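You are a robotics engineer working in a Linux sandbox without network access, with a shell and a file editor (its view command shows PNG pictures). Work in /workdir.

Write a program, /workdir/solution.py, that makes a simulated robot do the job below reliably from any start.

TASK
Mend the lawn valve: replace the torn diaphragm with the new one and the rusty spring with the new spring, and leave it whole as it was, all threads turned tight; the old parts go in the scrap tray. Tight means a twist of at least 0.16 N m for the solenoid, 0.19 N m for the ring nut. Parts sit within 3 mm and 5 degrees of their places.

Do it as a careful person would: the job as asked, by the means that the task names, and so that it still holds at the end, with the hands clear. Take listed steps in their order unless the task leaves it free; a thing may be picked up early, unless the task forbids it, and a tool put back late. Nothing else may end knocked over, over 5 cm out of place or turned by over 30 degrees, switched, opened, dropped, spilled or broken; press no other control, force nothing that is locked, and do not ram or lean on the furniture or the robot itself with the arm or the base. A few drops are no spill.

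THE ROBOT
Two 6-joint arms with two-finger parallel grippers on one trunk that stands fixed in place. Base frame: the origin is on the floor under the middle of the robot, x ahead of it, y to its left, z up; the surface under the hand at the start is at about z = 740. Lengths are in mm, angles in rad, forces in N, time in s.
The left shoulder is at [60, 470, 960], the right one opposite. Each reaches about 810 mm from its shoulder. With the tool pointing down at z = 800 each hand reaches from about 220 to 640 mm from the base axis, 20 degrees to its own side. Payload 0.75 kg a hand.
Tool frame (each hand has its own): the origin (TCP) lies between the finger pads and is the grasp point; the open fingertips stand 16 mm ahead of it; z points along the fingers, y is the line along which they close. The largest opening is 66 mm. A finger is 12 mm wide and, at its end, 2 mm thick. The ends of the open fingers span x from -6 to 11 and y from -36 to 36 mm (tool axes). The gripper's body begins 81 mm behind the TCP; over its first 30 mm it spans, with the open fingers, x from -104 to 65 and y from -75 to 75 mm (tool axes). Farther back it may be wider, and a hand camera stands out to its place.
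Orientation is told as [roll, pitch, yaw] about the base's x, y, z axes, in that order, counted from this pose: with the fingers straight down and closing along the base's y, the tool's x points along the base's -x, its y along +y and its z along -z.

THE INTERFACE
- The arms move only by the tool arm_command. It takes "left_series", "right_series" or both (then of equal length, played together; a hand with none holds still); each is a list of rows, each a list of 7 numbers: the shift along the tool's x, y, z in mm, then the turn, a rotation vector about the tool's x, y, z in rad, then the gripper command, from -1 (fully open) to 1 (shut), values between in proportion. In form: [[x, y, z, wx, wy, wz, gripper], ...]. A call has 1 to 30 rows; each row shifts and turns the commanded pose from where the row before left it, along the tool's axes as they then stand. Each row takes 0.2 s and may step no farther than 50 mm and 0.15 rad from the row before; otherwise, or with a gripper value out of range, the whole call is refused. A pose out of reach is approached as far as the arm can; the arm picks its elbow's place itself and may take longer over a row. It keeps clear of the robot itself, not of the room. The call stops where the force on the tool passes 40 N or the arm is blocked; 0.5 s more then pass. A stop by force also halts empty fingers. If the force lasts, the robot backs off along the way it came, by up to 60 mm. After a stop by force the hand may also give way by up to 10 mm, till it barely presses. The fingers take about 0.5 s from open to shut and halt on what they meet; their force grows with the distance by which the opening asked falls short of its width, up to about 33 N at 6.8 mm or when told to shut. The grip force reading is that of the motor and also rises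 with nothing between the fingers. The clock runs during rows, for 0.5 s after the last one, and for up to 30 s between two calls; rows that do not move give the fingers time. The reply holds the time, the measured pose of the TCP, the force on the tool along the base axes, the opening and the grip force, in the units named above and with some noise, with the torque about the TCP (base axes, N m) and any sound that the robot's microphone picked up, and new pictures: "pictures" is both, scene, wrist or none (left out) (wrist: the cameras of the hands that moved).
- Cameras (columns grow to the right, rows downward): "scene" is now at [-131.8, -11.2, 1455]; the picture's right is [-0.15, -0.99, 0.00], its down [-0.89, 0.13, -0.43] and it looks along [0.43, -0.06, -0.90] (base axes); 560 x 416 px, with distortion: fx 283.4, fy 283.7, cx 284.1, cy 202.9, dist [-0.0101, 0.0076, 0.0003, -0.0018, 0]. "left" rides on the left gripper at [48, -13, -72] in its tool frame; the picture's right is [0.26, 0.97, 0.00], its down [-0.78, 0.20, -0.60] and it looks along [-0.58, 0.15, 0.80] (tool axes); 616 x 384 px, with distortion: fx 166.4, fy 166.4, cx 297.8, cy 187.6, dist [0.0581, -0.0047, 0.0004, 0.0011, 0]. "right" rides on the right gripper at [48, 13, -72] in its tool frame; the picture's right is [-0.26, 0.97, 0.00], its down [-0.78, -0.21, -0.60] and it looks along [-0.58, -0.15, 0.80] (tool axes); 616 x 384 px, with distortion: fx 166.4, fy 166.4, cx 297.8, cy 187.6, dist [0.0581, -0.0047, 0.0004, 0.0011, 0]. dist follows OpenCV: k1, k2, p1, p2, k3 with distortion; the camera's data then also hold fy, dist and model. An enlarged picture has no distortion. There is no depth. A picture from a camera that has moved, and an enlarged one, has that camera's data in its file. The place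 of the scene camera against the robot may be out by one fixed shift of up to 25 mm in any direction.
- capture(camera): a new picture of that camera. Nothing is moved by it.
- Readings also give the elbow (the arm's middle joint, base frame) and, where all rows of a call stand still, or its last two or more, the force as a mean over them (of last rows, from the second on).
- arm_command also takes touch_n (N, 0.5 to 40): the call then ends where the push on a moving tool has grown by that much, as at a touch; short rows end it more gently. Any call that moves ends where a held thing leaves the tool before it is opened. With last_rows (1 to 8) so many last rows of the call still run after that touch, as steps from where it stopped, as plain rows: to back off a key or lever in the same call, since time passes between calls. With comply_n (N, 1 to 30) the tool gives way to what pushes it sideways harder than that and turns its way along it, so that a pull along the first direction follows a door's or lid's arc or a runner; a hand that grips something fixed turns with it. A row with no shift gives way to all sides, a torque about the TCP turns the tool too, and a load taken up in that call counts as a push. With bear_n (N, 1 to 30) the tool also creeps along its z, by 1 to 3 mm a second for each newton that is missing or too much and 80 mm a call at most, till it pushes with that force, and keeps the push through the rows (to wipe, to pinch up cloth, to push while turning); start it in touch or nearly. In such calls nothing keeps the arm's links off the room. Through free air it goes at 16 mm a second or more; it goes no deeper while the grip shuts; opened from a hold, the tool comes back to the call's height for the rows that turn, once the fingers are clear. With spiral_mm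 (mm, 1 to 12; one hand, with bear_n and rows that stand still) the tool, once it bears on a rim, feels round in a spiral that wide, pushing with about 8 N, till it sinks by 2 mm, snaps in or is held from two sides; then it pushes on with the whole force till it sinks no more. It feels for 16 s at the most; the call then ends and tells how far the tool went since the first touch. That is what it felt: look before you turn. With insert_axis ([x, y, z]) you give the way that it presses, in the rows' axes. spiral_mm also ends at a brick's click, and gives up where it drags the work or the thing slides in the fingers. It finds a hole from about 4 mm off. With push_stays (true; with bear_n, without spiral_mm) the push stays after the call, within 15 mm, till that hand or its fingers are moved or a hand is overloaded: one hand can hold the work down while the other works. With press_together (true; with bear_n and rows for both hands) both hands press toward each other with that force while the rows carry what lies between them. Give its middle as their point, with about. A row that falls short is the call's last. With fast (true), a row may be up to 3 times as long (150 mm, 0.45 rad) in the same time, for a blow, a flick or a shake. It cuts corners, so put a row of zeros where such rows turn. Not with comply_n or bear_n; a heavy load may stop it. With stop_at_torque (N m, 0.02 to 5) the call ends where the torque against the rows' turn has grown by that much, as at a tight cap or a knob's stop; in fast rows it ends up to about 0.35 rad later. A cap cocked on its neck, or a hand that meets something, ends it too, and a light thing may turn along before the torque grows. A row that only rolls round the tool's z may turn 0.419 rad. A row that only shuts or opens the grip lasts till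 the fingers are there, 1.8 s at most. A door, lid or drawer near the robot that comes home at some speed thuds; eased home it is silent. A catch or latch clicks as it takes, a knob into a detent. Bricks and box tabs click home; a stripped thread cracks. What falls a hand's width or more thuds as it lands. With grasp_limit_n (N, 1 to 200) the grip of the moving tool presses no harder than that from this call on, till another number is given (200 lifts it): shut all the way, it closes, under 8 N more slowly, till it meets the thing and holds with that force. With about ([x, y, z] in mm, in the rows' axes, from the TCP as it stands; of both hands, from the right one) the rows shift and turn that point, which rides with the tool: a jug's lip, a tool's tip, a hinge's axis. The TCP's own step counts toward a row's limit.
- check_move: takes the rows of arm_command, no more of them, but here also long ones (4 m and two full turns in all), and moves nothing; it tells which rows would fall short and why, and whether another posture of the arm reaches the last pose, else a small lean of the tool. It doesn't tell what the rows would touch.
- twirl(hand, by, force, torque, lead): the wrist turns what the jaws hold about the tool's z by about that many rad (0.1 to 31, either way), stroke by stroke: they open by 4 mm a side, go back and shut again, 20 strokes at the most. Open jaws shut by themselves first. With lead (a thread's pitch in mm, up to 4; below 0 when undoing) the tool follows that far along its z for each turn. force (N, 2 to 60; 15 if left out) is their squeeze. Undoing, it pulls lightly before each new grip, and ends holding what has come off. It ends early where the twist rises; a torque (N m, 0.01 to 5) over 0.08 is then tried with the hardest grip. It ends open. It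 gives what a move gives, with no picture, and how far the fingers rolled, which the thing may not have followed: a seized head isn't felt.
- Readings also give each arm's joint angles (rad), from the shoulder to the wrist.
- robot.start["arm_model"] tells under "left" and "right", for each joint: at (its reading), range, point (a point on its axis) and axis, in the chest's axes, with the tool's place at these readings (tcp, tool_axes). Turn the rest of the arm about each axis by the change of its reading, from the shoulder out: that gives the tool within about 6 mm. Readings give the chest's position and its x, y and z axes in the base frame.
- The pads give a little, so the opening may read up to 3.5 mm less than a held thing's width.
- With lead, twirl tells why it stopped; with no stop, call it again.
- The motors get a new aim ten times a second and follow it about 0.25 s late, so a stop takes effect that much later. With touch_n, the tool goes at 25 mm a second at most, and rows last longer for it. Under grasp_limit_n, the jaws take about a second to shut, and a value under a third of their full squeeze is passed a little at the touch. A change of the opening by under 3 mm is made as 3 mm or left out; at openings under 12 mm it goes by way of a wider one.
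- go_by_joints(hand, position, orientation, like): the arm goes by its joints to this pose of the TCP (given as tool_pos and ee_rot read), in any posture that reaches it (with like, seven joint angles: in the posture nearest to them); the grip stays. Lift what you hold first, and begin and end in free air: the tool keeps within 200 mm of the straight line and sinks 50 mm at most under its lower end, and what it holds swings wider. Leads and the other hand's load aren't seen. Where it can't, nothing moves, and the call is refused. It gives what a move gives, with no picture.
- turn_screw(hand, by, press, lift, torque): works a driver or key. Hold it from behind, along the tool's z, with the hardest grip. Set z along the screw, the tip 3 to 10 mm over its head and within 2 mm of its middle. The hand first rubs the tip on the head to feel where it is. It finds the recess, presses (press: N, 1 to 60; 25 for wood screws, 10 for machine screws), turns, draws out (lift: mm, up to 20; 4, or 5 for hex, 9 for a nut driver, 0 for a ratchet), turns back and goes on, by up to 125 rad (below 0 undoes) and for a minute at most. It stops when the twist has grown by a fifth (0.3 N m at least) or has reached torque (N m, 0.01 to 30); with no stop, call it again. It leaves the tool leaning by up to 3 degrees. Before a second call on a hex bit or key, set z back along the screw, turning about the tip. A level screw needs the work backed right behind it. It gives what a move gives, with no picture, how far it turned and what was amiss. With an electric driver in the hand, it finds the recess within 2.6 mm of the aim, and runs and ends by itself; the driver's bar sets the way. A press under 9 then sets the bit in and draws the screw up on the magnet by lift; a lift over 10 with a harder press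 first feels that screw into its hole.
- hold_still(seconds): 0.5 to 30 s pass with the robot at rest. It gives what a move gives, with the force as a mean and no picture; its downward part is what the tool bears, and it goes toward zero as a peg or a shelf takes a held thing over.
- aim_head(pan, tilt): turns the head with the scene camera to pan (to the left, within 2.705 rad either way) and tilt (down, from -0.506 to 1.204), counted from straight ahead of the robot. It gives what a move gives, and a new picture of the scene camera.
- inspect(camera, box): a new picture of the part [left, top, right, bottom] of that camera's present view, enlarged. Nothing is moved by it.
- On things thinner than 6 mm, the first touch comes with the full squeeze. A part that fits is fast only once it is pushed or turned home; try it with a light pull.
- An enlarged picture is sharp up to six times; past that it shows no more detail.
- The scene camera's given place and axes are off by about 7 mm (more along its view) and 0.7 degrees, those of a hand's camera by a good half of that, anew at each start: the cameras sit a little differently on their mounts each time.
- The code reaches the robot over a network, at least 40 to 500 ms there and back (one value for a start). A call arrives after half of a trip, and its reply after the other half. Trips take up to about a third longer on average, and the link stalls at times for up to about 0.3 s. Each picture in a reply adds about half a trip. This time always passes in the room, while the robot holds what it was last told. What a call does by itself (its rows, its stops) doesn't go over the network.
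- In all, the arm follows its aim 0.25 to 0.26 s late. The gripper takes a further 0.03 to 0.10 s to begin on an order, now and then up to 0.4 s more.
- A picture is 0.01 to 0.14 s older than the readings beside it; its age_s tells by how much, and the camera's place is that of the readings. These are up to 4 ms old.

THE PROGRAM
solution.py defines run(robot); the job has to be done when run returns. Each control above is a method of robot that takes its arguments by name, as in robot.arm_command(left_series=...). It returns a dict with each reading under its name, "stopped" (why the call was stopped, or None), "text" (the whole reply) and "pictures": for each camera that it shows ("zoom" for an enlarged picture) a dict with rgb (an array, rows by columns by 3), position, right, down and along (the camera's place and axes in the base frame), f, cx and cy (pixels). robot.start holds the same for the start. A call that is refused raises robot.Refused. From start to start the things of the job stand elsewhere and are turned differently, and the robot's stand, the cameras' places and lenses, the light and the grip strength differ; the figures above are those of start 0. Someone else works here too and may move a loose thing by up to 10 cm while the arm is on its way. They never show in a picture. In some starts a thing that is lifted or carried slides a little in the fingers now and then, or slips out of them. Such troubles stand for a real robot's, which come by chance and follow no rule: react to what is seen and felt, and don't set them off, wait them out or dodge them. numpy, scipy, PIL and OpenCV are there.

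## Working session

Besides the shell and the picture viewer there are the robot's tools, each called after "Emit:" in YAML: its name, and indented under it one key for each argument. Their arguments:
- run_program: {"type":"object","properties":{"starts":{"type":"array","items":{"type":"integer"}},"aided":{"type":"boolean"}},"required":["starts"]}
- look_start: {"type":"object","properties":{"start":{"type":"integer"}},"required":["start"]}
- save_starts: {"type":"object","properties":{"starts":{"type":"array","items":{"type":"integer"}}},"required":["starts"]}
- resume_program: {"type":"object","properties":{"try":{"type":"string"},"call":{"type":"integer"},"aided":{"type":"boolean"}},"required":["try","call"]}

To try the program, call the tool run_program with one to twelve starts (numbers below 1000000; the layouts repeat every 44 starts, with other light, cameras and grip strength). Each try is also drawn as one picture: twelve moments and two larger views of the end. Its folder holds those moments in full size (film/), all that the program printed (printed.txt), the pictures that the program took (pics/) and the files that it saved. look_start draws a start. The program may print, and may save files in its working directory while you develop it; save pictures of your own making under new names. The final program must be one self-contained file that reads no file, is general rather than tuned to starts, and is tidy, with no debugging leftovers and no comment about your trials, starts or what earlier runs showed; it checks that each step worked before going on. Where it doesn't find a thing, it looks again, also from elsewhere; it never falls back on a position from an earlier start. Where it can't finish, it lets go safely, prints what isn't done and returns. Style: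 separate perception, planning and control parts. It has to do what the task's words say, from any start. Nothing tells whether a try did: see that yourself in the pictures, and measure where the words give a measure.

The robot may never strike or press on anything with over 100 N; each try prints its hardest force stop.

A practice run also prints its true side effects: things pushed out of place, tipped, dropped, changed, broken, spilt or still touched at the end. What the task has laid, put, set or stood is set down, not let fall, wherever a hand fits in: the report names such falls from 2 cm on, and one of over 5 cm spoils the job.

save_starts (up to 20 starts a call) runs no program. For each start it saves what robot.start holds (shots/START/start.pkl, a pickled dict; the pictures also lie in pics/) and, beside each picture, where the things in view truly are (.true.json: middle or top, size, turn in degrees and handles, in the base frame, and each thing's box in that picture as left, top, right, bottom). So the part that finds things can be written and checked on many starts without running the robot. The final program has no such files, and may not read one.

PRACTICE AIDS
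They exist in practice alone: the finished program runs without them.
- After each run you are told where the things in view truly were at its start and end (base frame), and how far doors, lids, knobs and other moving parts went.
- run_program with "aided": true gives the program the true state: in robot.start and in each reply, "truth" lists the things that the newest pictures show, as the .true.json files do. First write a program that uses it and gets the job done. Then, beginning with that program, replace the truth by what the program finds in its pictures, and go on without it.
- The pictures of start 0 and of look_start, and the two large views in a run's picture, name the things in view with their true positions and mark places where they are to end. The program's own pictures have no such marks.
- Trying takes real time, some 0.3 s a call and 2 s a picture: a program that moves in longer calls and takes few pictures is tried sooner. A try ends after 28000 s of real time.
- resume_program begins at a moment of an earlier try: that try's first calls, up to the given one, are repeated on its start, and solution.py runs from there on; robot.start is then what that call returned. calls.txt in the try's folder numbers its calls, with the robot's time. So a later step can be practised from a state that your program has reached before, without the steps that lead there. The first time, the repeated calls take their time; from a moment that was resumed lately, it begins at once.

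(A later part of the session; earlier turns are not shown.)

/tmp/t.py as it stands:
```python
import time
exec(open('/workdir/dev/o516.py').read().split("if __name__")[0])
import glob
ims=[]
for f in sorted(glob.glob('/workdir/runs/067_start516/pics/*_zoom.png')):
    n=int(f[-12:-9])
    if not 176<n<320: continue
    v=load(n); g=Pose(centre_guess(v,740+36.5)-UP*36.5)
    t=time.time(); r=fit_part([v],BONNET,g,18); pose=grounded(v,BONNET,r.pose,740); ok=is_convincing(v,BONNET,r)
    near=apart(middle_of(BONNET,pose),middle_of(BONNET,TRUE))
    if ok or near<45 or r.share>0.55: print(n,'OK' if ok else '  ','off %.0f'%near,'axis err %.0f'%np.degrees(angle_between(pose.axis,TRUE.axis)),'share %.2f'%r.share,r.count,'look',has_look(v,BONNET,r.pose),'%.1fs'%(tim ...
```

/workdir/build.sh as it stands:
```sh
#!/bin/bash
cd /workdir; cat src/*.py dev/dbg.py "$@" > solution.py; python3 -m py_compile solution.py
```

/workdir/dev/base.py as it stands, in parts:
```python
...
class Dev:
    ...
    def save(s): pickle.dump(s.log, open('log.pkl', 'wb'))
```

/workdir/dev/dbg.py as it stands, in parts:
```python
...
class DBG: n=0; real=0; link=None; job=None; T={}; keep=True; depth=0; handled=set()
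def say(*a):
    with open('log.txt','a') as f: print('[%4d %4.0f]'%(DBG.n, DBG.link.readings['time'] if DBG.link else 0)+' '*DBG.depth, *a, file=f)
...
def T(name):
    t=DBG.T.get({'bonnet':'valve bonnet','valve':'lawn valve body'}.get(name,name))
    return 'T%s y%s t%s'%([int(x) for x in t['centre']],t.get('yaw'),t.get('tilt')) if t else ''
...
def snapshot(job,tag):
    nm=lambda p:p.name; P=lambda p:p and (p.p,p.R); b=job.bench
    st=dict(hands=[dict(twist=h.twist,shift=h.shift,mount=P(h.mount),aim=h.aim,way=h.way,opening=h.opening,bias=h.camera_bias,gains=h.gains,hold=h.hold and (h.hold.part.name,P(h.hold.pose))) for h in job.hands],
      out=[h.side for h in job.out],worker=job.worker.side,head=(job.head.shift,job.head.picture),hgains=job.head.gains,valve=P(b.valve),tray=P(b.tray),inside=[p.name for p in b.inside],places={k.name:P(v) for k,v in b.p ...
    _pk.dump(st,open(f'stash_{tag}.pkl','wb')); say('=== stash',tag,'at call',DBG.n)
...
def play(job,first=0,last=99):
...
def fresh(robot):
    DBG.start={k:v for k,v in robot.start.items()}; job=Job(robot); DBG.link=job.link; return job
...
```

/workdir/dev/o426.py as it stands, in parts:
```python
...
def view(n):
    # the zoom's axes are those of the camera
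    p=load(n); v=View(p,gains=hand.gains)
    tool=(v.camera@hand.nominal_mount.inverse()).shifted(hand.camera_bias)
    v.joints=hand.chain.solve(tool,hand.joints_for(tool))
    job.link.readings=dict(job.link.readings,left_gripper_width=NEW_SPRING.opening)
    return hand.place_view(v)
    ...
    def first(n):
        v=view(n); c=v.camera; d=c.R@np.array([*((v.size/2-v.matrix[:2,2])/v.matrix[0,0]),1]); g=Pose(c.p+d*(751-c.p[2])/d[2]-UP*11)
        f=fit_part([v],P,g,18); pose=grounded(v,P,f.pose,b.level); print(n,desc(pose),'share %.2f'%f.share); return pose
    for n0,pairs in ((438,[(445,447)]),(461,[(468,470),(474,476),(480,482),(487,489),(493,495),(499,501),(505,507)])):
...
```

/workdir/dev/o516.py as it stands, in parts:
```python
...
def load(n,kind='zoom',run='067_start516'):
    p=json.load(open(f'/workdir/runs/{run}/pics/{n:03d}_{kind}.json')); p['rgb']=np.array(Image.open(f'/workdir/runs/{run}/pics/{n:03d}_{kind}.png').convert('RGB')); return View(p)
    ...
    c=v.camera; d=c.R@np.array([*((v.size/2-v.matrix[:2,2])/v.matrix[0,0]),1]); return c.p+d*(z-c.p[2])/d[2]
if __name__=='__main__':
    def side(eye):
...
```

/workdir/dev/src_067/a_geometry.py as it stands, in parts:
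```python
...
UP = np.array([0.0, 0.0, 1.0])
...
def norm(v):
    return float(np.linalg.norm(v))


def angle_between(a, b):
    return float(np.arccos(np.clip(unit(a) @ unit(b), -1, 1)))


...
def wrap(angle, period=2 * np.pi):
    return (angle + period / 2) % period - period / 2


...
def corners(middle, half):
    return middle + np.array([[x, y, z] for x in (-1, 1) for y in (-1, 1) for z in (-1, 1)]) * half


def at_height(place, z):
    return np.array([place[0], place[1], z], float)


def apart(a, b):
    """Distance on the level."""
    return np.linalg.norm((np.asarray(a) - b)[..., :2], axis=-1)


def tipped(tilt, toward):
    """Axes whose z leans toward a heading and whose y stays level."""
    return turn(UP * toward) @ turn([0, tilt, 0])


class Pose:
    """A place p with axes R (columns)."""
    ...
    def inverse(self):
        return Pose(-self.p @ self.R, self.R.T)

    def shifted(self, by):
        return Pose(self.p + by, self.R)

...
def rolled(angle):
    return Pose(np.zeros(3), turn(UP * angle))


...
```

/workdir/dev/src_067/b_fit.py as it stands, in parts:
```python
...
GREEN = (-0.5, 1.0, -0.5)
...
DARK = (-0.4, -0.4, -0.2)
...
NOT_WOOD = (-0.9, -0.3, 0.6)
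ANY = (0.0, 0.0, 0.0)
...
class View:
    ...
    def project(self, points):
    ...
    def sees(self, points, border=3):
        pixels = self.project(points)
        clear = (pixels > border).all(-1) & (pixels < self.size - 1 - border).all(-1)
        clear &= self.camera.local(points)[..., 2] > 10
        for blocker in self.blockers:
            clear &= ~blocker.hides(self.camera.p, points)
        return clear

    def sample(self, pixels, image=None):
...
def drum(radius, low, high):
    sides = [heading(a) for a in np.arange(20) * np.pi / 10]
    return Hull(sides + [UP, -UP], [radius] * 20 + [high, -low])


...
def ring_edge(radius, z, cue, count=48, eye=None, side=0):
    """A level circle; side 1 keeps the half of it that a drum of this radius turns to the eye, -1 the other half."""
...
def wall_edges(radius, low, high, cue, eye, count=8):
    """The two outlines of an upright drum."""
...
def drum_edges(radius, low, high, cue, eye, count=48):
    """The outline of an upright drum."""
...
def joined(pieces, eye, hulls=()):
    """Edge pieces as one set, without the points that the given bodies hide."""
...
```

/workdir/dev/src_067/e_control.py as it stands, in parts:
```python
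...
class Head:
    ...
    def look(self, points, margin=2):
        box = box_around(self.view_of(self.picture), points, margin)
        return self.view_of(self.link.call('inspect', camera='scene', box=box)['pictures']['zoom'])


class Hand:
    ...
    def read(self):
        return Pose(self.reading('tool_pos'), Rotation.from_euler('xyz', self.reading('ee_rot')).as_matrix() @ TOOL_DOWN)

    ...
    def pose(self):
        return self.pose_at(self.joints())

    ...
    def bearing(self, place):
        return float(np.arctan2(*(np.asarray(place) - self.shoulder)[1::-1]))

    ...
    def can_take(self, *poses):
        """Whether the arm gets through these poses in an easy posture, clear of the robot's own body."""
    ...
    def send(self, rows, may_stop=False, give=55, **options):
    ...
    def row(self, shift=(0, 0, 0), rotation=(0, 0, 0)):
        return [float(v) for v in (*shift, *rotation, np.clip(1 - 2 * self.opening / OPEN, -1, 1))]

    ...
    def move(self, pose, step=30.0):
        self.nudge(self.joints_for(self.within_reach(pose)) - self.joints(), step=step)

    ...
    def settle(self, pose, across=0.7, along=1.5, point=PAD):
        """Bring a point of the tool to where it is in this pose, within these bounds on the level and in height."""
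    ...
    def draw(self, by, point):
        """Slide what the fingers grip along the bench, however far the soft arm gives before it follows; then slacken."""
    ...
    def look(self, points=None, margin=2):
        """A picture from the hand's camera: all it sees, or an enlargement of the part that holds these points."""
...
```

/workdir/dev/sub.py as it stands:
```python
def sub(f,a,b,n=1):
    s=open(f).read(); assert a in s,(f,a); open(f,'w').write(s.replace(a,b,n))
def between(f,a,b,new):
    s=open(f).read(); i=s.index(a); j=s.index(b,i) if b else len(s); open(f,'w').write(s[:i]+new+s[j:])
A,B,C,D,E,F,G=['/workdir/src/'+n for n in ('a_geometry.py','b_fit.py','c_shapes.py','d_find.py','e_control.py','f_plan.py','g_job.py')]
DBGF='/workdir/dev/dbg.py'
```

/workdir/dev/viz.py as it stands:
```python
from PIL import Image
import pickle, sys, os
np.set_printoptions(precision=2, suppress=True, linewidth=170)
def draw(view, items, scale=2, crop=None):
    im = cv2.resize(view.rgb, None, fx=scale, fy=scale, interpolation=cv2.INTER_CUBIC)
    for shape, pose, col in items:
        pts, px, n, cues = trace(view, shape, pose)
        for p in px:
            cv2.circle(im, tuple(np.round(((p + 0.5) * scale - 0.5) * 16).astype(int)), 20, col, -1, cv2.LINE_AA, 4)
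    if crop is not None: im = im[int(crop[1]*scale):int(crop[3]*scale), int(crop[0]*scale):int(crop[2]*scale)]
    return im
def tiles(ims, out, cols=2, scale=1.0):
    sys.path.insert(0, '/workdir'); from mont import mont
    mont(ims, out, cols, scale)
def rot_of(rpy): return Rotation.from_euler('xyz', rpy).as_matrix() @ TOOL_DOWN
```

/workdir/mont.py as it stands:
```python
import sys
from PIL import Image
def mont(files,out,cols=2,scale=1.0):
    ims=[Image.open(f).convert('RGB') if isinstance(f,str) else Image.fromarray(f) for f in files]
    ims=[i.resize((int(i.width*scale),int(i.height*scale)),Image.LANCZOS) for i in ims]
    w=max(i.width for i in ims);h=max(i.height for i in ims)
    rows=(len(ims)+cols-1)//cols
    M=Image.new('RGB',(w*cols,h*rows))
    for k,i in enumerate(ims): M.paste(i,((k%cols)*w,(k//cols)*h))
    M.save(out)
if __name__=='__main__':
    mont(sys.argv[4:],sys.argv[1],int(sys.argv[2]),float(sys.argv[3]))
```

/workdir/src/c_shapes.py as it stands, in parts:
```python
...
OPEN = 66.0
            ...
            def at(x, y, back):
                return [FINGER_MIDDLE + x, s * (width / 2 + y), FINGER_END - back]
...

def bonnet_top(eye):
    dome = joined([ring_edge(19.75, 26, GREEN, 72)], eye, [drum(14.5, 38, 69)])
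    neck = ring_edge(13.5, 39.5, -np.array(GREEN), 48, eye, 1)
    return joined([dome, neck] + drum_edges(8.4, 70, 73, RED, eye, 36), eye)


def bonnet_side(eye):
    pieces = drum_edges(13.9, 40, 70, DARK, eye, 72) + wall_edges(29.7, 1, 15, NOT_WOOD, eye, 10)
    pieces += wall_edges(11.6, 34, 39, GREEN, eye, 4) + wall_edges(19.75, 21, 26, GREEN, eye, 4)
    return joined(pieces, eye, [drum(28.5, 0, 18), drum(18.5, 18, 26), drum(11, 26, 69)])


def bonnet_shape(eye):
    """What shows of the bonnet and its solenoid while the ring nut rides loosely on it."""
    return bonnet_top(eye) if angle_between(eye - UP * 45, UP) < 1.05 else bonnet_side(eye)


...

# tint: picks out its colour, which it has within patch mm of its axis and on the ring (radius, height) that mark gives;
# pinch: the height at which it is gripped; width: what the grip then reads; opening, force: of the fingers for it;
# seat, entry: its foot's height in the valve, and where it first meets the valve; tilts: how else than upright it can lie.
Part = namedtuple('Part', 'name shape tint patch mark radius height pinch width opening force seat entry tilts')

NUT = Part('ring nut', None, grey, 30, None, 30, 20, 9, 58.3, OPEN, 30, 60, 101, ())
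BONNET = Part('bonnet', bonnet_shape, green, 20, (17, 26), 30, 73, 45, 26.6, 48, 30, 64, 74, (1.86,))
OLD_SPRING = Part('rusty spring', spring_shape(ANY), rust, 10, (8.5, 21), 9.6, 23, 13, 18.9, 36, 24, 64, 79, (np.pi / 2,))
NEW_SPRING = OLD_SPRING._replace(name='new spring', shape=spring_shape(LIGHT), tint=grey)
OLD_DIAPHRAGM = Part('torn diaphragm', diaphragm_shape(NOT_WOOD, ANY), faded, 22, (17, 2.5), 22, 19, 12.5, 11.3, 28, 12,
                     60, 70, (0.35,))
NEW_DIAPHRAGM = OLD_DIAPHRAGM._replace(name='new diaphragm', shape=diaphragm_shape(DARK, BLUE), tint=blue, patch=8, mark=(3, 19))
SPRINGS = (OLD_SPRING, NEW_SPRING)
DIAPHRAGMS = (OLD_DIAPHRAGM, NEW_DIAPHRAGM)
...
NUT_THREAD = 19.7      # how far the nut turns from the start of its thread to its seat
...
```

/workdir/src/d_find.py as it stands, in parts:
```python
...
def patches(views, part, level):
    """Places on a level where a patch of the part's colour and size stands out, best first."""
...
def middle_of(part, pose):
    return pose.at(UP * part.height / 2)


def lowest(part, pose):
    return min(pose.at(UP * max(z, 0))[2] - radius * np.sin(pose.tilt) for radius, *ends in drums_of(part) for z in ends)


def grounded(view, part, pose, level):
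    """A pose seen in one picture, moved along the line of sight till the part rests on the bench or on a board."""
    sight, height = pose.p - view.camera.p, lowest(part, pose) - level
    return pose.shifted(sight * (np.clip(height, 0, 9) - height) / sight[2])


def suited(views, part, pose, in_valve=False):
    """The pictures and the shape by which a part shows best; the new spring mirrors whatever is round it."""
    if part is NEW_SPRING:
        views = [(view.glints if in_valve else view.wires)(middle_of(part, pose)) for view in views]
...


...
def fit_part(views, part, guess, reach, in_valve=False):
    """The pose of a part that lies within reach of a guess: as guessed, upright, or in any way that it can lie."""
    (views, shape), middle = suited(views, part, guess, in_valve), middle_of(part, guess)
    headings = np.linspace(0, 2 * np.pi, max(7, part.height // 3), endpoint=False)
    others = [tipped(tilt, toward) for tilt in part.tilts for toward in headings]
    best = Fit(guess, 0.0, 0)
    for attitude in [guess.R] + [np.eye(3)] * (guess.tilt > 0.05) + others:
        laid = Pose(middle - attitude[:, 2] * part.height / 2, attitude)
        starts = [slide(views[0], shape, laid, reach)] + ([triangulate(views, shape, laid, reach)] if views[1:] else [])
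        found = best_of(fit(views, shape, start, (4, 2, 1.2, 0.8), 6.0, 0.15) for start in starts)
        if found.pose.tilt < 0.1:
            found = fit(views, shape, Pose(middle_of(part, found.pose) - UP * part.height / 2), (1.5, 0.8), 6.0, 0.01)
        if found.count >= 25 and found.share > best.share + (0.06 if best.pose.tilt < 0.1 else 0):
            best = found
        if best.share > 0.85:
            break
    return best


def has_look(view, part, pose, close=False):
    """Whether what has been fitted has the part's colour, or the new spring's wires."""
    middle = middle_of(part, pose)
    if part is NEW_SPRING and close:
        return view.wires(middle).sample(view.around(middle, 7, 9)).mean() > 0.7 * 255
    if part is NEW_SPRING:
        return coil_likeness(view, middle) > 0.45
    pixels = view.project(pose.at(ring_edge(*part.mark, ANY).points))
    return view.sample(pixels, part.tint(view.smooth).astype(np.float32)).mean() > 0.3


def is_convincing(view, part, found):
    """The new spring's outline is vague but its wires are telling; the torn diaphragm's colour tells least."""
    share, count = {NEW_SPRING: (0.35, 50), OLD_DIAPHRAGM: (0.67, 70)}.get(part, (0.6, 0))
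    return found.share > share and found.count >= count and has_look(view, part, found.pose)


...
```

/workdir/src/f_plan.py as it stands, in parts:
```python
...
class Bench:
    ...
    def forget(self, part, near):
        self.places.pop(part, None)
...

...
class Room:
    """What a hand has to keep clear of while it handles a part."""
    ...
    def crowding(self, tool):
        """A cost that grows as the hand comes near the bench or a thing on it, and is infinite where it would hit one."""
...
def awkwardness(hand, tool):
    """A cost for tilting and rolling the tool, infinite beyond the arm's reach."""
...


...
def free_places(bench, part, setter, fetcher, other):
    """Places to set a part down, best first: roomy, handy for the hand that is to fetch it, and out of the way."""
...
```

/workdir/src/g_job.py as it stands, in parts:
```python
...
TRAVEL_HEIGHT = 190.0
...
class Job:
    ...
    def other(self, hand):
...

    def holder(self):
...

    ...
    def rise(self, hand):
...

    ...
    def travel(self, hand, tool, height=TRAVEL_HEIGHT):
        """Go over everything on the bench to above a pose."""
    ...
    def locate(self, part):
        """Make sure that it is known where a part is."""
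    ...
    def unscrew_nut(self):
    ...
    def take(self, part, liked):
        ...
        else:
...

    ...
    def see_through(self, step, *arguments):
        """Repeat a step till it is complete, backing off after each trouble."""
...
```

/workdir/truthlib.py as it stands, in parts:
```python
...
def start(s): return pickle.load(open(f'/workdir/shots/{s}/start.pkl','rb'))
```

```bash
cd /workdir && cat > /tmp/ed.py <<'EOF'
exec(open('/workdir/dev/sub.py').read())
sub(D,"    (views, shape), middle = suited(views, part, guess, in_valve), middle_of(part, guess)\n","    (views, shape), pivot = suited(views, part, guess, in_valve), UP * min(part.height / 2, DOME_HEIGHT)\n")
sub(D,"laid = Pose(middle - attitude[:, 2] * part.height / 2, attitude)","laid = Pose(guess.at(pivot) - attitude @ pivot, attitude)")
sub(C,"def bonnet_top(eye):\n    dome = joined([ring_edge(19.75, 26, GREEN, 72)]","DOME_HEIGHT = 26.0     # of the bonnet's green part above the bench, whether it stands or lies\n\n\ndef bonnet_top(eye):\n    dome = joined([ring_edge(19.75, DOME_HEIGHT, GREEN, 72)]")
sub(C,"wall_edges(19.75, 21, 26, GREEN, eye, 4)","wall_edges(19.75, 21, DOME_HEIGHT, GREEN, eye, 4)")
EOF
python3 /tmp/ed.py && cat >> /tmp/t.py <<'EOF'
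    if ok or near<45:
        im=Image.fromarray(draw(v,[(bonnet_shape,r.pose,(255,0,255)),(lambda e: joined([ring_edge(3,26,ANY,12)],e),g,(0,255,255))],1).clip(0,255).astype(np.uint8)); im.save(f'/tmp/q{n}.png')
EOF
rm -f /tmp/q*.png; python3 /tmp/t.py; python3 mont.py view/o516.png 4 0.6 /tmp/q*.png; grep -h "fit_part bonnet 1" runs/0[4-6]*/log.txt | awk '{for(i=1;i<=NF;i++) if($i=="share") print $(i+1),$(i+2)}' | sort | tr '\n' ';'
```

```text
178 OK off 6 axis err 9 share 0.82 106 look True 0.5s
188    off 20 axis err 82 share 0.34 108 look False 0.4s
197 OK off 16 axis err 10 share 0.86 106 look True 0.2s
199    off 188 axis err 113 share 0.70 57 look False 0.4s
204 OK off 44 axis err 113 share 0.64 59 look True 0.4s
218    off 15 axis err 22 share 0.37 132 look True 0.4s
219    off 123 axis err 110 share 0.62 52 look False 0.4s
223    off 448 axis err 45 share 0.55 49 look True 0.4s
234    off 21 axis err 76 share 0.44 108 look True 0.4s
238    off 4 axis err 3 share 0.44 108 look True 0.4s
244    off 40 axis err 97 share 0.42 99 look False 0.4s
251 OK off 34 axis err 5 share 0.65 124 look True 0.4s
252 OK off 550 axis err 69 share 0.68 65 look True 0.4s
282 OK off 36 axis err 10 share 0.75 88 look True 0.4s
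313    off 56 axis err 64 share 0.58 53 look True 0.4s
1.00 115;
```

View /workdir/view/o516.png

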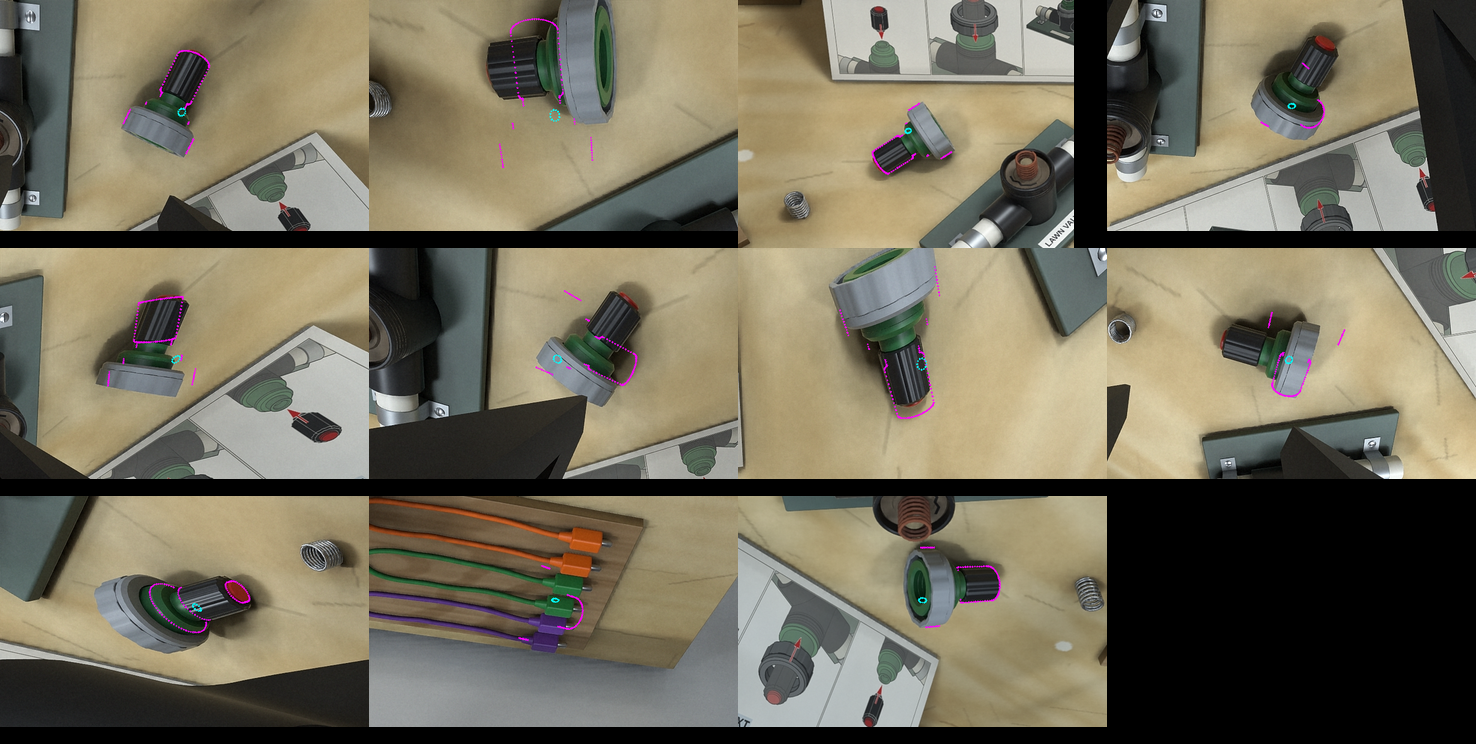

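```bash
cd /workdir && cat > /tmp/ed.py <<'EOF'
exec(open('/workdir/dev/sub.py').read())
between(C,'def bonnet_side(eye):','def bonnet_shape(eye):','''def bonnet_side(eye):
    pieces = drum_edges(13.9, 40, 70, DARK, eye, 72) + drum_edges(29.7, -0.5, 16.5, NOT_WOOD, eye, 48)
    pieces += wall_edges(11.6, 34, 39, GREEN, eye, 4) + wall_edges(19.75, 21, DOME_HEIGHT, GREEN, eye, 4)
    return joined(pieces, eye, [drum(28, 1, 15), drum(25, 15, 20), drum(18.5, 18, 26), drum(11, 26, 69), drum(12.8, 41, 69)])


''')
EOF
python3 /tmp/ed.py && cat > /tmp/t.py <<'EOF'
import time,glob
exec(open('/workdir/dev/o516.py').read().split("if __name__")[0])
files=sorted(glob.glob('/workdir/runs/067_start516/pics/*.png')); os.system('rm -f /tmp/q*.png')
for i,f in enumerate(files):
    n,kind=os.path.basename(f)[:-4].split('_'); n=int(n)
    if not 176<n<320 or kind not in('left','right'): continue
    w=load(n,kind); zs=[]
    for g in files[i+1:i+4]:
        if 'zoom' not in g: break
        zs.append(int(os.path.basename(g)[:3]))
    for p in patches([w],BONNET,740)[:3]:
        g=Pose(p); vs=[(z,load(z)) for z in zs]
        if not vs: continue
        z,v=min(vs,key=lambda zv: norm(zv[1].project(middle_of(BONNET,g))-zv[1].size/2))
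        if not v.sees(middle_of(BONNET,g),40): continue
        r=fit_part([v],BONNET,g,18); pose=grounded(v,BONNET,r.pose,740); ok=is_convincing(v,BONNET,r)
        near=apart(g.p,TRUE.at(UP*26))
        if ok or near<70 or r.share>0.55:
            print(z,'OK' if ok else '  ','guess off %.0f'%near,'axis err %.0f'%np.degrees(angle_between(pose.axis,TRUE.axis)),'share %.2f'%r.share,r.count,'look',has_look(v,BONNET,r.pose))
            Image.fromarray(draw(v,[(bonnet_shape,r.pose,(255,0,255)),(lambda e: joined([ring_edge(3,26,ANY,12)],e),g,(0,255,255))],1).clip(0,255).astype(np.uint8)).save(f'/tmp/q{z}.png')
EOF
python3 /tmp/t.py; python3 mont.py view/o516.png 4 0.6 /tmp/q*.png
```

```text
178 OK guess off 1 axis err 7 share 0.69 150 look True
183    guess off 26 axis err 5 share 0.71 146 look False
188    guess off 5 axis err 3 share 0.69 131 look False
204    guess off 40 axis err 150 share 0.39 117 look True
218 OK guess off 13 axis err 5 share 0.63 152 look True
234    guess off 17 axis err 4 share 0.60 157 look True
238 OK guess off 8 axis err 4 share 0.60 139 look True
244 OK guess off 13 axis err 5 share 0.67 136 look True
251    guess off 63 axis err 141 share 0.43 82 look True
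282    guess off 31 axis err 7 share 0.53 142 look False
314    guess off 12 axis err 6 share 0.50 107 look True
```

View /workdir/view/o516.png

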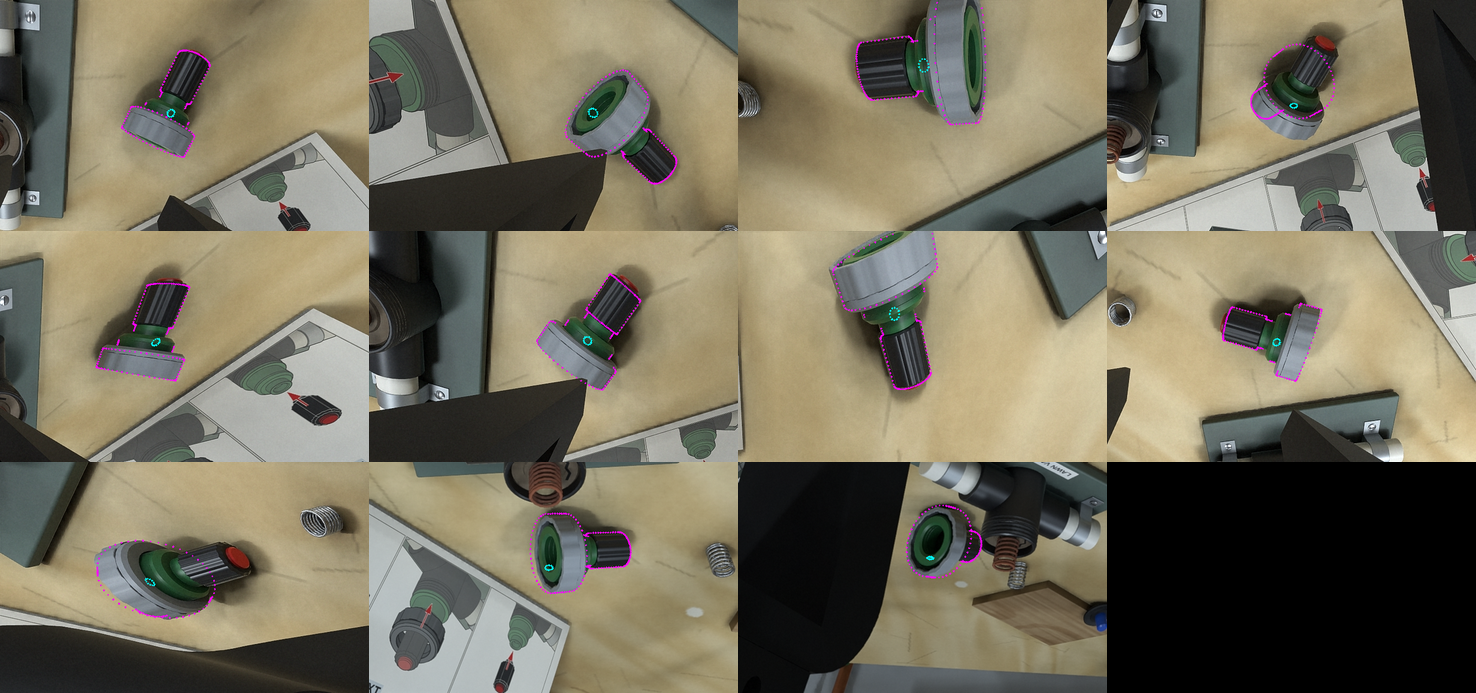

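```bash
cd /workdir && cat > /tmp/ed.py <<'EOF'
exec(open('/workdir/dev/sub.py').read())
sub(C,"    pieces = drum_edges(13.9, 40, 70, DARK, eye, 72) + drum_edges(29.7, -0.5, 16.5, NOT_WOOD, eye, 48)\n",
"    *nut, _ = drum_edges(29.7, -0.5, 16, NOT_WOOD, eye, 48)     # its top edge is rounded\n    pieces = nut + drum_edges(13.9, 40, 70, DARK, eye, 72)\n")
sub(C,"within patch mm of its axis and on the ring (radius, height) that mark gives;","within patch mm of its axis and on the rings (radius, height) that marks gives;")
sub(C,"tint patch mark radius","tint patch marks radius")
sub(C,"grey, 30, None, 30,","grey, 30, [], 30,".replace('[]','()'))
sub(C,"green, 20, (17, 26),","green, 20, ((17, 26), (6, 36)),")
sub(C,"rust, 10, (8.5, 21),","rust, 10, ((8.5, 21),),")
sub(C,"faded, 22, (17, 2.5), 22, 19, 12.5, 11.3, 28, 12,\n                     60, 70, (0.35,))","faded, 22, ((17, 2.5),), 22, 19, 12.5, 11.3, 28, 12,\n                     60, 70, (0.35,))")
sub(C,"tint=blue, patch=8, mark=(3, 19))","tint=blue, patch=8,\n                                       marks=((3, 19),))")
sub(D,"""    pixels = view.project(pose.at(ring_edge(*part.mark, ANY).points))
    return view.sample(pixels, part.tint(view.smooth).astype(np.float32)).mean() > 0.3
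""","""    tinted = part.tint(view.smooth).astype(np.float32)
    return any(view.sample(view.project(pose.at(ring_edge(*mark, ANY).points)), tinted).mean() > 0.3 for mark in part.marks)
""")
sub(D,"OLD_DIAPHRAGM: (0.67, 70)}.get(part, (0.6, 0))","OLD_DIAPHRAGM: (0.67, 70), BONNET: (0.6, 70)}.get(part, (0.6, 0))")
EOF
python3 /tmp/ed.py && grep -n "\.mark\b" src/*.py dev/dbg.py; python3 /tmp/t.py
cat > dev/r7.py <<'EOF'
# practice only: lay the bonnet on its side, then let the job go on
def topple(job,k):
    h=job.worker; b=job.bench; part=BONNET
    places=free_places(b,part,h,h,job.other(h))[:8]; room=Room(b,part)
    rng=np.random.default_rng(k); want=rng.uniform(0,2*np.pi)
    opts=[]
    for i,pl in enumerate(places):
        for az in want+np.array([0,.4,-.4,.8,-.8,1.2,-1.2,1.6,-1.6,2,-2]):
            for spin in (0,np.pi):
                pose=Pose(pl,tipped(1.05,az))@rolled(spin)@Pose(-UP*30); pose=pose.shifted(UP*(b.level+9-lowest(part,pose)))
                tool=pose@h.hold.pose.inverse(); c=awkwardness(h,tool)+room.crowding(tool)+3*abs(az-want)+0.3*i
                if np.isfinite(c): opts.append((c,tool,az))
    for c,tool,az in sorted(opts,key=lambda o:o[0])[:30]:
        if h.can_take(Pose(at_height(tool.p,b.level+TRAVEL_HEIGHT),tool.R),tool): break
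    say('TOPPLE az %.0f (to arm %.0f)'%(np.degrees(az),np.degrees(wrap(az-h.bearing(tool.p)))),tool.p)
    job.travel(h,tool); h.move(tool.shifted(UP*25),step=15); h.settle(tool,3,3)
    h.hold=None; h.opening=OPEN; h.send([h.row()]*3,fast=False); h.move(h.pose().shifted(-h.pose().axis*45+UP*25),step=20); job.rise(h)
    b.forget(part,tool.p); h.opening=BONNET.opening
    h.look(corners(at_height(tool.p,b.level),60)); say('TOPPLED',T('bonnet'),T('solenoid'),T('ring nut'))
def run(robot):
    job=DBG.job=fresh(robot)
    if not play(job,0,2): return
    def out():
        job.locate(BONNET)
        if job.holder(): return True
        if BONNET in job.bench.inside and job.bench.undone<NUT_THREAD+1.5: job.unscrew_nut()
        else: job.take(BONNET,job.worker)
        return False
    job.see_through(out); snapshot(job,'held')
    topple(job,int(abs(robot.start['left_tool_pos'][0])*10)); snapshot(job,'lying')
    ok=play(job,3,3); job.worker.look(); say('END',T('bonnet'),T('solenoid'),T('ring nut')); print('stood up' if ok else 'FAILED')
EOF
./build.sh dev/r7.py
```

```text
178 OK guess off 1 axis err 5 share 0.68 130 look True
183 OK guess off 26 axis err 6 share 0.88 123 look True
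188 OK guess off 5 axis err 4 share 0.81 113 look True
204    guess off 40 axis err 125 share 0.59 73 look True
218 OK guess off 13 axis err 6 share 0.72 129 look True
234 OK guess off 17 axis err 5 share 0.64 149 look True
238 OK guess off 8 axis err 4 share 0.67 117 look True
244 OK guess off 13 axis err 5 share 0.71 128 look True
251    guess off 63 axis err 144 share 0.59 75 look True
282 OK guess off 31 axis err 12 share 0.67 106 look True
314    guess off 12 axis err 42 share 0.63 43 look True
```

Emit:
run_program:
  starts: [516,616,617,626,621,642,645,653]
  aided: true

```text
start 516: the program ran to its end; ended at 3086 s after 2764 calls; force stops 0; side effects: none; picture: runs/068_start516/film.png
truly, at the start (base frame, mm): lawn valve body middle [386.0, 67.0, 775.0], turned -40.0 degrees; new diaphragm middle [279.0, 413.0, 756.0], turned -126.0 degrees; new spring middle [388.0, 297.0, 751.0], turned -140.0 degrees; valve bonnet middle [386.0, 67.0, 823.0], turned -40.0 degrees; solenoid middle [386.0, 67.0, 856.0], turned -40.0 degrees; ring nut middle [386.0, 67.0, 810.0], turned -40.0 degrees; scrap top [369.0, -185.0, 744.0], turned -52.0 degrees; diffuser middle [210.0, -50.0, 752.0], turned -79.0 degrees; scrap tray middle [369.0, -185.0, 754.0], turned -52.0 degrees; valve spares board middle [346.0, 442.0, 744.0], turned -52.0 degrees; leaflet middle [653.0, 83.0, 873.0], turned -91.0 degrees
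truly, at the end (base frame, mm): lawn valve body middle [386.0, 67.0, 775.0], turned -40.0 degrees; new diaphragm middle [279.0, 413.0, 756.0], turned -126.0 degrees; new spring middle [388.0, 297.0, 751.0], turned -140.0 degrees; valve bonnet middle [429.0, 169.0, 764.0], turned -5.0 degrees; solenoid middle [432.0, 201.0, 762.0], turned -5.0 degrees; ring nut middle [433.0, 205.0, 768.0], turned -180.0 degrees; torn diaphragm middle [386.0, 67.0, 810.0], turned -40.0 degrees; rusty spring middle [386.0, 67.0, 816.0], turned -40.0 degrees; scrap top [369.0, -185.0, 744.0], turned -52.0 degrees; diffuser middle [410.0, -370.0, 752.0], turned -4.0 degrees; valve spares board middle [346.0, 442.0, 744.0], turned -52.0 degrees; carbon mini cartridge middle [530.0, -410.0, 783.0], turned 10.0 degrees; scrap tray middle [369.0, -185.0, 754.0], turned -52.0 degrees
Trying again: the bonnet is nowhere to be seen.
FAILED step 3 take off the ring nut and the bonnet Lost('the bonnet is nowhere to be seen')
FAILED

start 616: the program ran to its end; ended at 1330 s after 1124 calls; force stops 0; side effects: none; picture: runs/068_start616/film.png
truly, at the start (base frame, mm): lawn valve body middle [305.0, -13.0, 775.0], turned -59.0 degrees; new diaphragm middle [427.0, 162.0, 750.0], turned 12.0 degrees; new spring middle [284.0, 215.0, 760.0], turned -118.0 degrees; valve bonnet middle [305.0, -13.0, 823.0], turned -59.0 degrees; solenoid middle [305.0, -13.0, 856.0], turned -59.0 degrees; ring nut middle [305.0, -13.0, 810.0], turned -59.0 degrees; scrap top [379.0, -317.0, 744.0], turned -100.0 degrees; diffuser middle [210.0, -200.0, 752.0], turned -79.0 degrees; valve spares board middle [304.0, 281.0, 744.0], turned -77.0 degrees; scrap tray middle [379.0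, -317.0, 754.0], turned -100.0 degrees
truly, at the end (base frame, mm): lawn valve body middle [305.0, -13.0, 775.0], turned -59.0 degrees; new diaphragm middle [427.0, 162.0, 750.0], turned 12.0 degrees; new spring middle [284.0, 215.0, 760.0], turned -118.0 degrees; valve bonnet middle [523.0, 199.0, 764.0], turned -29.0 degrees; solenoid middle [540.0, 226.0, 757.0], turned -29.0 degrees; ring nut middle [525.0, 203.0, 769.0], turned 151.0 degrees; torn diaphragm middle [305.0, -13.0, 810.0], turned -59.0 degrees; rusty spring middle [305.0, -13.0, 816.0], turned -59.0 degrees; scrap top [379.0, -317.0, 744.0], turned -100.0 degrees; orange lead middle [722.0, 312.0, 752.0]; orange plug middle [704.0, 413.0, 755.0], turned -139.0 degrees; valve spares board middle [304.0, 281.0, 744.0], turned -77.0 degrees; green lead middle [790.0, 312.0, 752.0]; orange plug middle [740.0, 413.0, 755.0], turned -56.0 degrees; second lead board middle [790.0, 330.0, 744.0], turned -90.0 degrees; diffuser middle [410.0, -520.0, 752.0], turned -4.0 degrees
FAILED step 3 take off the ring nut and the bonnet Trouble('it does not come to an end')
FAILED

start 617: the program ran to its end; ended at 262 s after 232 calls; force stops 0; side effects: none; picture: runs/068_start617/film.png
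truly, at the start (base frame, mm): lawn valve body middle [462.0, 32.0, 775.0], turned -113.0 degrees; new diaphragm middle [529.0, 254.0, 758.0], turned -5.0 degrees; new spring middle [375.0, 265.0, 751.0], turned -139.0 degrees; valve bonnet middle [462.0, 32.0, 823.0], turned -113.0 degrees; solenoid middle [462.0, 32.0, 856.0], turned -113.0 degrees; ring nut middle [462.0, 32.0, 810.0], turned -113.0 degrees; scrap top [493.0, -335.0, 744.0], turned -101.0 degrees; diffuser middle [360.0, -150.0, 752.0], turned -79.0 degrees; valve spares board middle [470.0, 330.0, 744.0], turned -90.0 degrees
truly, at the end (base frame, mm): lawn valve body middle [440.0, 56.0, 775.0], turned -113.0 degrees; new diaphragm middle [529.0, 254.0, 758.0], turned -5.0 degrees; new spring middle [375.0, 265.0, 751.0], turned -139.0 degrees; valve bonnet middle [625.0, 483.0, 759.0], turned 138.0 degrees; solenoid middle [625.0, 483.0, 792.0], turned 138.0 degrees; ring nut middle [628.0, 483.0, 760.0], turned -51.0 degrees; torn diaphragm middle [441.0, 55.0, 810.0], turned -113.0 degrees; rusty spring middle [441.0, 55.0, 816.0], turned -113.0 degrees; scrap top [493.0, -335.0, 744.0], turned -101.0 degrees; valve spares board middle [470.0, 330.0, 744.0], turned -90.0 degrees; orange plug middle [854.0, 463.0, 755.0], turned -139.0 degrees; orange plug middle [890.0, 463.0, 755.0], turned -56.0 degrees; orange lead middle [872.0, 362.0, 752.0]; green plug middle [922.0, 463.0, 755.0], turned -93.0 degrees; second lead board middle [940.0, 380.0, 744.0], turned -90.0 degrees; green plug middle [958.0, 463.0, 755.0], turned -1.0 degrees
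stood up

start 626: the program ran to its end; ended at 607 s after 413 calls; force stops 0; side effects: none; picture: runs/068_start626/film.png
truly, at the start (base frame, mm): lawn valve body middle [407.0, -16.0, 775.0], turned -86.0 degrees; new diaphragm middle [481.0, 249.0, 750.0], turned -92.0 degrees; new spring middle [490.0, 392.0, 751.0], turned 33.0 degrees; valve bonnet middle [407.0, -16.0, 823.0], turned -86.0 degrees; solenoid middle [407.0, -16.0, 856.0], turned -86.0 degrees; ring nut middle [407.0, -16.0, 810.0], turned -86.0 degrees; scrap top [294.0, -274.0, 744.0], turned -110.0 degrees; diffuser middle [260.0, -100.0, 752.0], turned -79.0 degrees; scrap tray middle [294.0, -274.0, 754.0], turned -110.0 degrees
truly, at the end (base frame, mm): lawn valve body middle [407.0, -16.0, 775.0], turned -86.0 degrees; new diaphragm middle [481.0, 249.0, 750.0], turned -92.0 degrees; new spring middle [490.0, 392.0, 751.0], turned 33.0 degrees; valve bonnet middle [380.0, -368.0, 764.0], turned 62.0 degrees; solenoid middle [408.0, -384.0, 757.0], turned 62.0 degrees; ring nut middle [385.0, -371.0, 769.0], turned -120.0 degrees; torn diaphragm middle [407.0, -16.0, 810.0], turned -86.0 degrees; rusty spring middle [407.0, -16.0, 816.0], turned -86.0 degrees; scrap top [294.0, -274.0, 744.0], turned -110.0 degrees; diffuser middle [460.0, -420.0, 752.0], turned -4.0 degrees; valve spares board middle [379.0, 421.0, 744.0], turned -107.0 degrees; carbon mini cartridge middle [580.0, -460.0, 783.0], turned 10.0 degrees; scrap tray middle [294.0, -274.0, 754.0], turned -110.0 degrees
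Trying again: the bonnet is nowhere to be seen.
FAILED step 3 take off the ring nut and the bonnet Lost('the bonnet is nowhere to be seen')
FAILED

start 621: the program ran to its end; ended at 586 s after 458 calls; force stops 0; side effects: none; picture: runs/068_start621/film.png
truly, at the start (base frame, mm): lawn valve body middle [350.0, 146.0, 775.0], turned -80.0 degrees; new diaphragm middle [304.0, 478.0, 755.0], turned 145.0 degrees; new spring middle [283.0, 398.0, 751.0], turned 26.0 degrees; valve bonnet middle [350.0, 146.0, 823.0], turned -80.0 degrees; solenoid middle [350.0, 146.0, 856.0], turned -80.0 degrees; ring nut middle [350.0, 146.0, 810.0], turned -80.0 degrees; scrap top [318.0, -189.0, 744.0], turned -87.0 degrees; diffuser middle [210.0, 0.0, 752.0], turned -79.0 degrees; scrap tray middle [318.0, -189.0, 754.0], turned -87.0 degrees; valve spares board middle [368.0, 533.0, 744.0], turned -77.0 degrees; leaflet middle [664.0, 152.0, 873.0], turned -93.0 degrees; diffuser middle [410.0, -320.0, 752.0], turned -4.0 degrees; carbon mini cartridge middle [530.0, -360.0, 783.0], turned 10.0 degrees
truly, at the end (base frame, mm): lawn valve body middle [350.0, 146.0, 775.0], turned -80.0 degrees; new diaphragm middle [304.0, 478.0, 755.0], turned 145.0 degrees; new spring middle [283.0, 398.0, 751.0], turned 26.0 degrees; valve bonnet middle [569.0, 528.0, 764.0], turned -120.0 degrees; solenoid middle [541.0, 543.0, 757.0], turned -120.0 degrees; ring nut middle [564.0, 530.0, 769.0], turned 65.0 degrees; torn diaphragm middle [350.0, 146.0, 810.0], turned -80.0 degrees; rusty spring middle [350.0, 146.0, 816.0], turned -80.0 degrees; scrap top [318.0, -189.0, 744.0], turned -87.0 degrees; valve spares board middle [368.0, 533.0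, 744.0], turned -77.0 degrees; diffuser middle [410.0, -320.0, 752.0], turned -4.0 degrees; carbon mini cartridge middle [530.0, -360.0, 783.0], turned 10.0 degrees; scrap tray middle [318.0, -189.0, 754.0], turned -87.0 degrees
Trying again: the bonnet is nowhere to be seen.
FAILED step 3 take off the ring nut and the bonnet Lost('the bonnet is nowhere to be seen')
FAILED

start 642: the program crashed; ended at 178 s after 129 calls; force stops 0; side effects: none; picture: runs/068_start642/film.png
truly, at the start (base frame, mm): lawn valve body middle [357.0, -49.0, 775.0], turned -153.0 degrees; new diaphragm middle [317.0, 274.0, 758.0], turned -38.0 degrees; new spring middle [392.0, 217.0, 760.0], turned -34.0 degrees; valve bonnet middle [357.0, -49.0, 823.0], turned -153.0 degrees; solenoid middle [357.0, -49.0, 856.0], turned -153.0 degrees; ring nut middle [357.0, -49.0, 810.0], turned -153.0 degrees; scrap top [346.0, -392.0, 744.0], turned -90.0 degrees; diffuser middle [260.0, -200.0, 752.0], turned -79.0 degrees; scrap tray middle [346.0, -392.0, 754.0], turned -90.0 degrees; valve spares board middle [355.0, 252.0, 744.0], turned -90.0 degrees; leaflet middle [690.0, -109.0, 873.0], turned -88.0 degrees
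truly, at the end (base frame, mm): lawn valve body middle [357.0, -49.0, 775.0], turned -153.0 degrees; new diaphragm middle [317.0, 274.0, 758.0], turned -38.0 degrees; new spring middle [392.0, 217.0, 760.0], turned -34.0 degrees; valve bonnet middle [389.0, -599.0, 767.0], turned 62.0 degrees; solenoid middle [362.0, -583.0, 758.0], turned 62.0 degrees; ring nut middle [394.0, -602.0, 770.0], turned -118.0 degrees; torn diaphragm middle [357.0, -49.0, 810.0], turned -153.0 degrees; rusty spring middle [357.0, -49.0, 816.0], turned -153.0 degrees; scrap top [346.0, -392.0, 744.0], turned -90.0 degrees; diffuser middle [460.0, -520.0, 752.0], turned -4.0 degrees; scrap tray middle [346.0, -392.0, 754.0], turned -90.0 degrees; carbon mini cartridge middle [580.0, -560.0, 783.0], turned 10.0 degrees; valve spares board middle [355.0, 252.0, 744.0], turned -90.0 degrees; diffuser middle [260.0, -200.0, 752.0], turned -79.0 degrees
Traceback (most recent call last):
  File "solution.py", line 2308, in run
    topple(job,int(abs(robot.start['left_tool_pos'][0])*10)); snapshot(job,'lying')
    ~~~~~~^^^^^^^^^^^^^^^^^^^^^^^^^^^^^^^^^^^^^^^^^^^^^^^^^^
  File "solution.py", line 2295, in topple
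    h.hold=None; h.opening=OPEN; h.send([h.row()]*3,fast=False); h.move(h.pose().shifted(-h.pose().axis*45+UP*25),step=20); job.rise(h)
                                                                                                                            ~~~~~~~~^^^
  File "solution.py", line 1510, in rise
    hand.move(Pose(at_height(here.p, self.level + TRAVEL_HEIGHT), here.R))
    ~~~~~~~~~^^^^^^^^^^^^^^^^^^^^^^^^^^^^^^^^^^^^^^^^^^^^^^^^^^^^^^^^^^^^^
  File "solution.py", line 1099, in move
    self.nudge(self.joints_for(self.within_reach(pose)) - self.joints(), step=step)
    ~~~~~~~~~~^^^^^^^^^^^^^^^^^^^^^^^^^^^^^^^^^^^^^^^^^^^^^^^^^^^^^^^^^^^^^^^^^^^^^
  File "solution.py", line 1096, in nudge
    self.send(self.rows_to(aim, step))
    ~~~~~~~~~^^^^^^^^^^^^^^^^^^^^^^^^^
  File "solution.py", line 1065, in send
    raise Trouble(f'the {self.side} arm was stopped: {stopped}')
<run_path>.Trouble: the right arm was stopped: it fell short

start 645: the program ran to its end; ended at 1519 s after 1232 calls; force stops 0; side effects: none; picture: runs/068_start645/film.png
truly, at the start (base frame, mm): lawn valve body middle [462.0, 27.0, 775.0], turned -81.0 degrees; new diaphragm middle [460.0, 309.0, 758.0], turned -12.0 degrees; new spring middle [372.0, 393.0, 751.0], turned -10.0 degrees; valve bonnet middle [462.0, 27.0, 823.0], turned -81.0 degrees; solenoid middle [462.0, 27.0, 856.0], turned -81.0 degrees; ring nut middle [462.0, 27.0, 810.0], turned -81.0 degrees; scrap top [499.0, -333.0, 744.0], turned -75.0 degrees; diffuser middle [360.0, -150.0, 752.0], turned -79.0 degrees; scrap tray middle [499.0, -333.0, 754.0], turned -75.0 degrees; valve spares board middle [509.0, 371.0, 744.0], turned -87.0 degrees
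truly, at the end (base frame, mm): lawn valve body middle [435.0, 56.0, 775.0], turned -81.0 degrees; new diaphragm middle [460.0, 309.0, 758.0], turned -12.0 degrees; new spring middle [372.0, 393.0, 751.0], turned -10.0 degrees; valve bonnet middle [399.0, 542.0, 764.0], turned 23.0 degrees; solenoid middle [413.0, 513.0, 757.0], turned 23.0 degrees; ring nut middle [401.0, 536.0, 769.0], turned -157.0 degrees; torn diaphragm middle [436.0, 56.0, 810.0], turned -81.0 degrees; rusty spring middle [436.0, 55.0, 816.0], turned -82.0 degrees; scrap top [499.0, -333.0, 744.0], turned -75.0 degrees; diffuser middle [560.0, -470.0, 752.0], turned -4.0 degrees; scrap tray middle [499.0, -333.0, 754.0], turned -75.0 degrees; valve spares board middle [509.0, 371.0, 744.0], turned -87.0 degrees; carbon mini cartridge middle [680.0, -510.0, 783.0], turned 10.0 degrees; diffuser middle [360.0, -150.0, 752.0], turned -79.0 degrees
Trying again: the bonnet is nowhere to be seen.
FAILED step 3 take off the ring nut and the bonnet Lost('the bonnet is nowhere to be seen')
FAILED

start 653: the program ran to its end; ended at 669 s after 600 calls; force stops 0; side effects: none; picture: runs/068_start653/film.png
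truly, at the start (base frame, mm): lawn valve body middle [447.0, 24.0, 775.0], turned -76.0 degrees; new diaphragm middle [301.0, 373.0, 758.0], turned -37.0 degrees; new spring middle [512.0, 476.0, 751.0], turned 164.0 degrees; valve bonnet middle [447.0, 24.0, 823.0], turned -76.0 degrees; solenoid middle [447.0, 24.0, 856.0], turned -76.0 degrees; ring nut middle [447.0, 24.0, 810.0], turned -76.0 degrees; scrap top [417.0, -231.0, 744.0], turned -101.0 degrees; diffuser middle [310.0, -50.0, 752.0], turned -79.0 degrees; scrap tray middle [417.0, -231.0, 754.0], turned -101.0 degrees; diffuser middle [510.0, -370.0, 752.0], turned -4.0 degrees; valve spares board middle [337.0, 374.0, 744.0], turned -108.0 degrees
truly, at the end (base frame, mm): lawn valve body middle [429.0, 44.0, 775.0], turned -76.0 degrees; new diaphragm middle [301.0, 373.0, 758.0], turned -37.0 degrees; new spring middle [512.0, 476.0, 751.0], turned 164.0 degrees; valve bonnet middle [509.0, 144.0, 764.0], turned 164.0 degrees; solenoid middle [516.0, 176.0, 757.0], turned 164.0 degrees; ring nut middle [511.0, 150.0, 769.0], turned -13.0 degrees; torn diaphragm middle [430.0, 44.0, 810.0], turned -76.0 degrees; rusty spring middle [430.0, 43.0, 816.0], turned -77.0 degrees; scrap top [417.0, -231.0, 744.0], turned -101.0 degrees; valve spares board middle [337.0, 374.0, 744.0], turned -108.0 degrees; diffuser middle [510.0, -370.0, 752.0], turned -4.0 degrees; scrap tray middle [417.0, -231.0, 754.0], turned -101.0 degrees; carbon mini cartridge middle [630.0, -410.0, 783.0], turned 10.0 degrees
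Trying again: the bonnet is nowhere to be seen.
FAILED step 3 take off the ring nut and the bonnet Lost('the bonnet is nowhere to be seen')
FAILED
```

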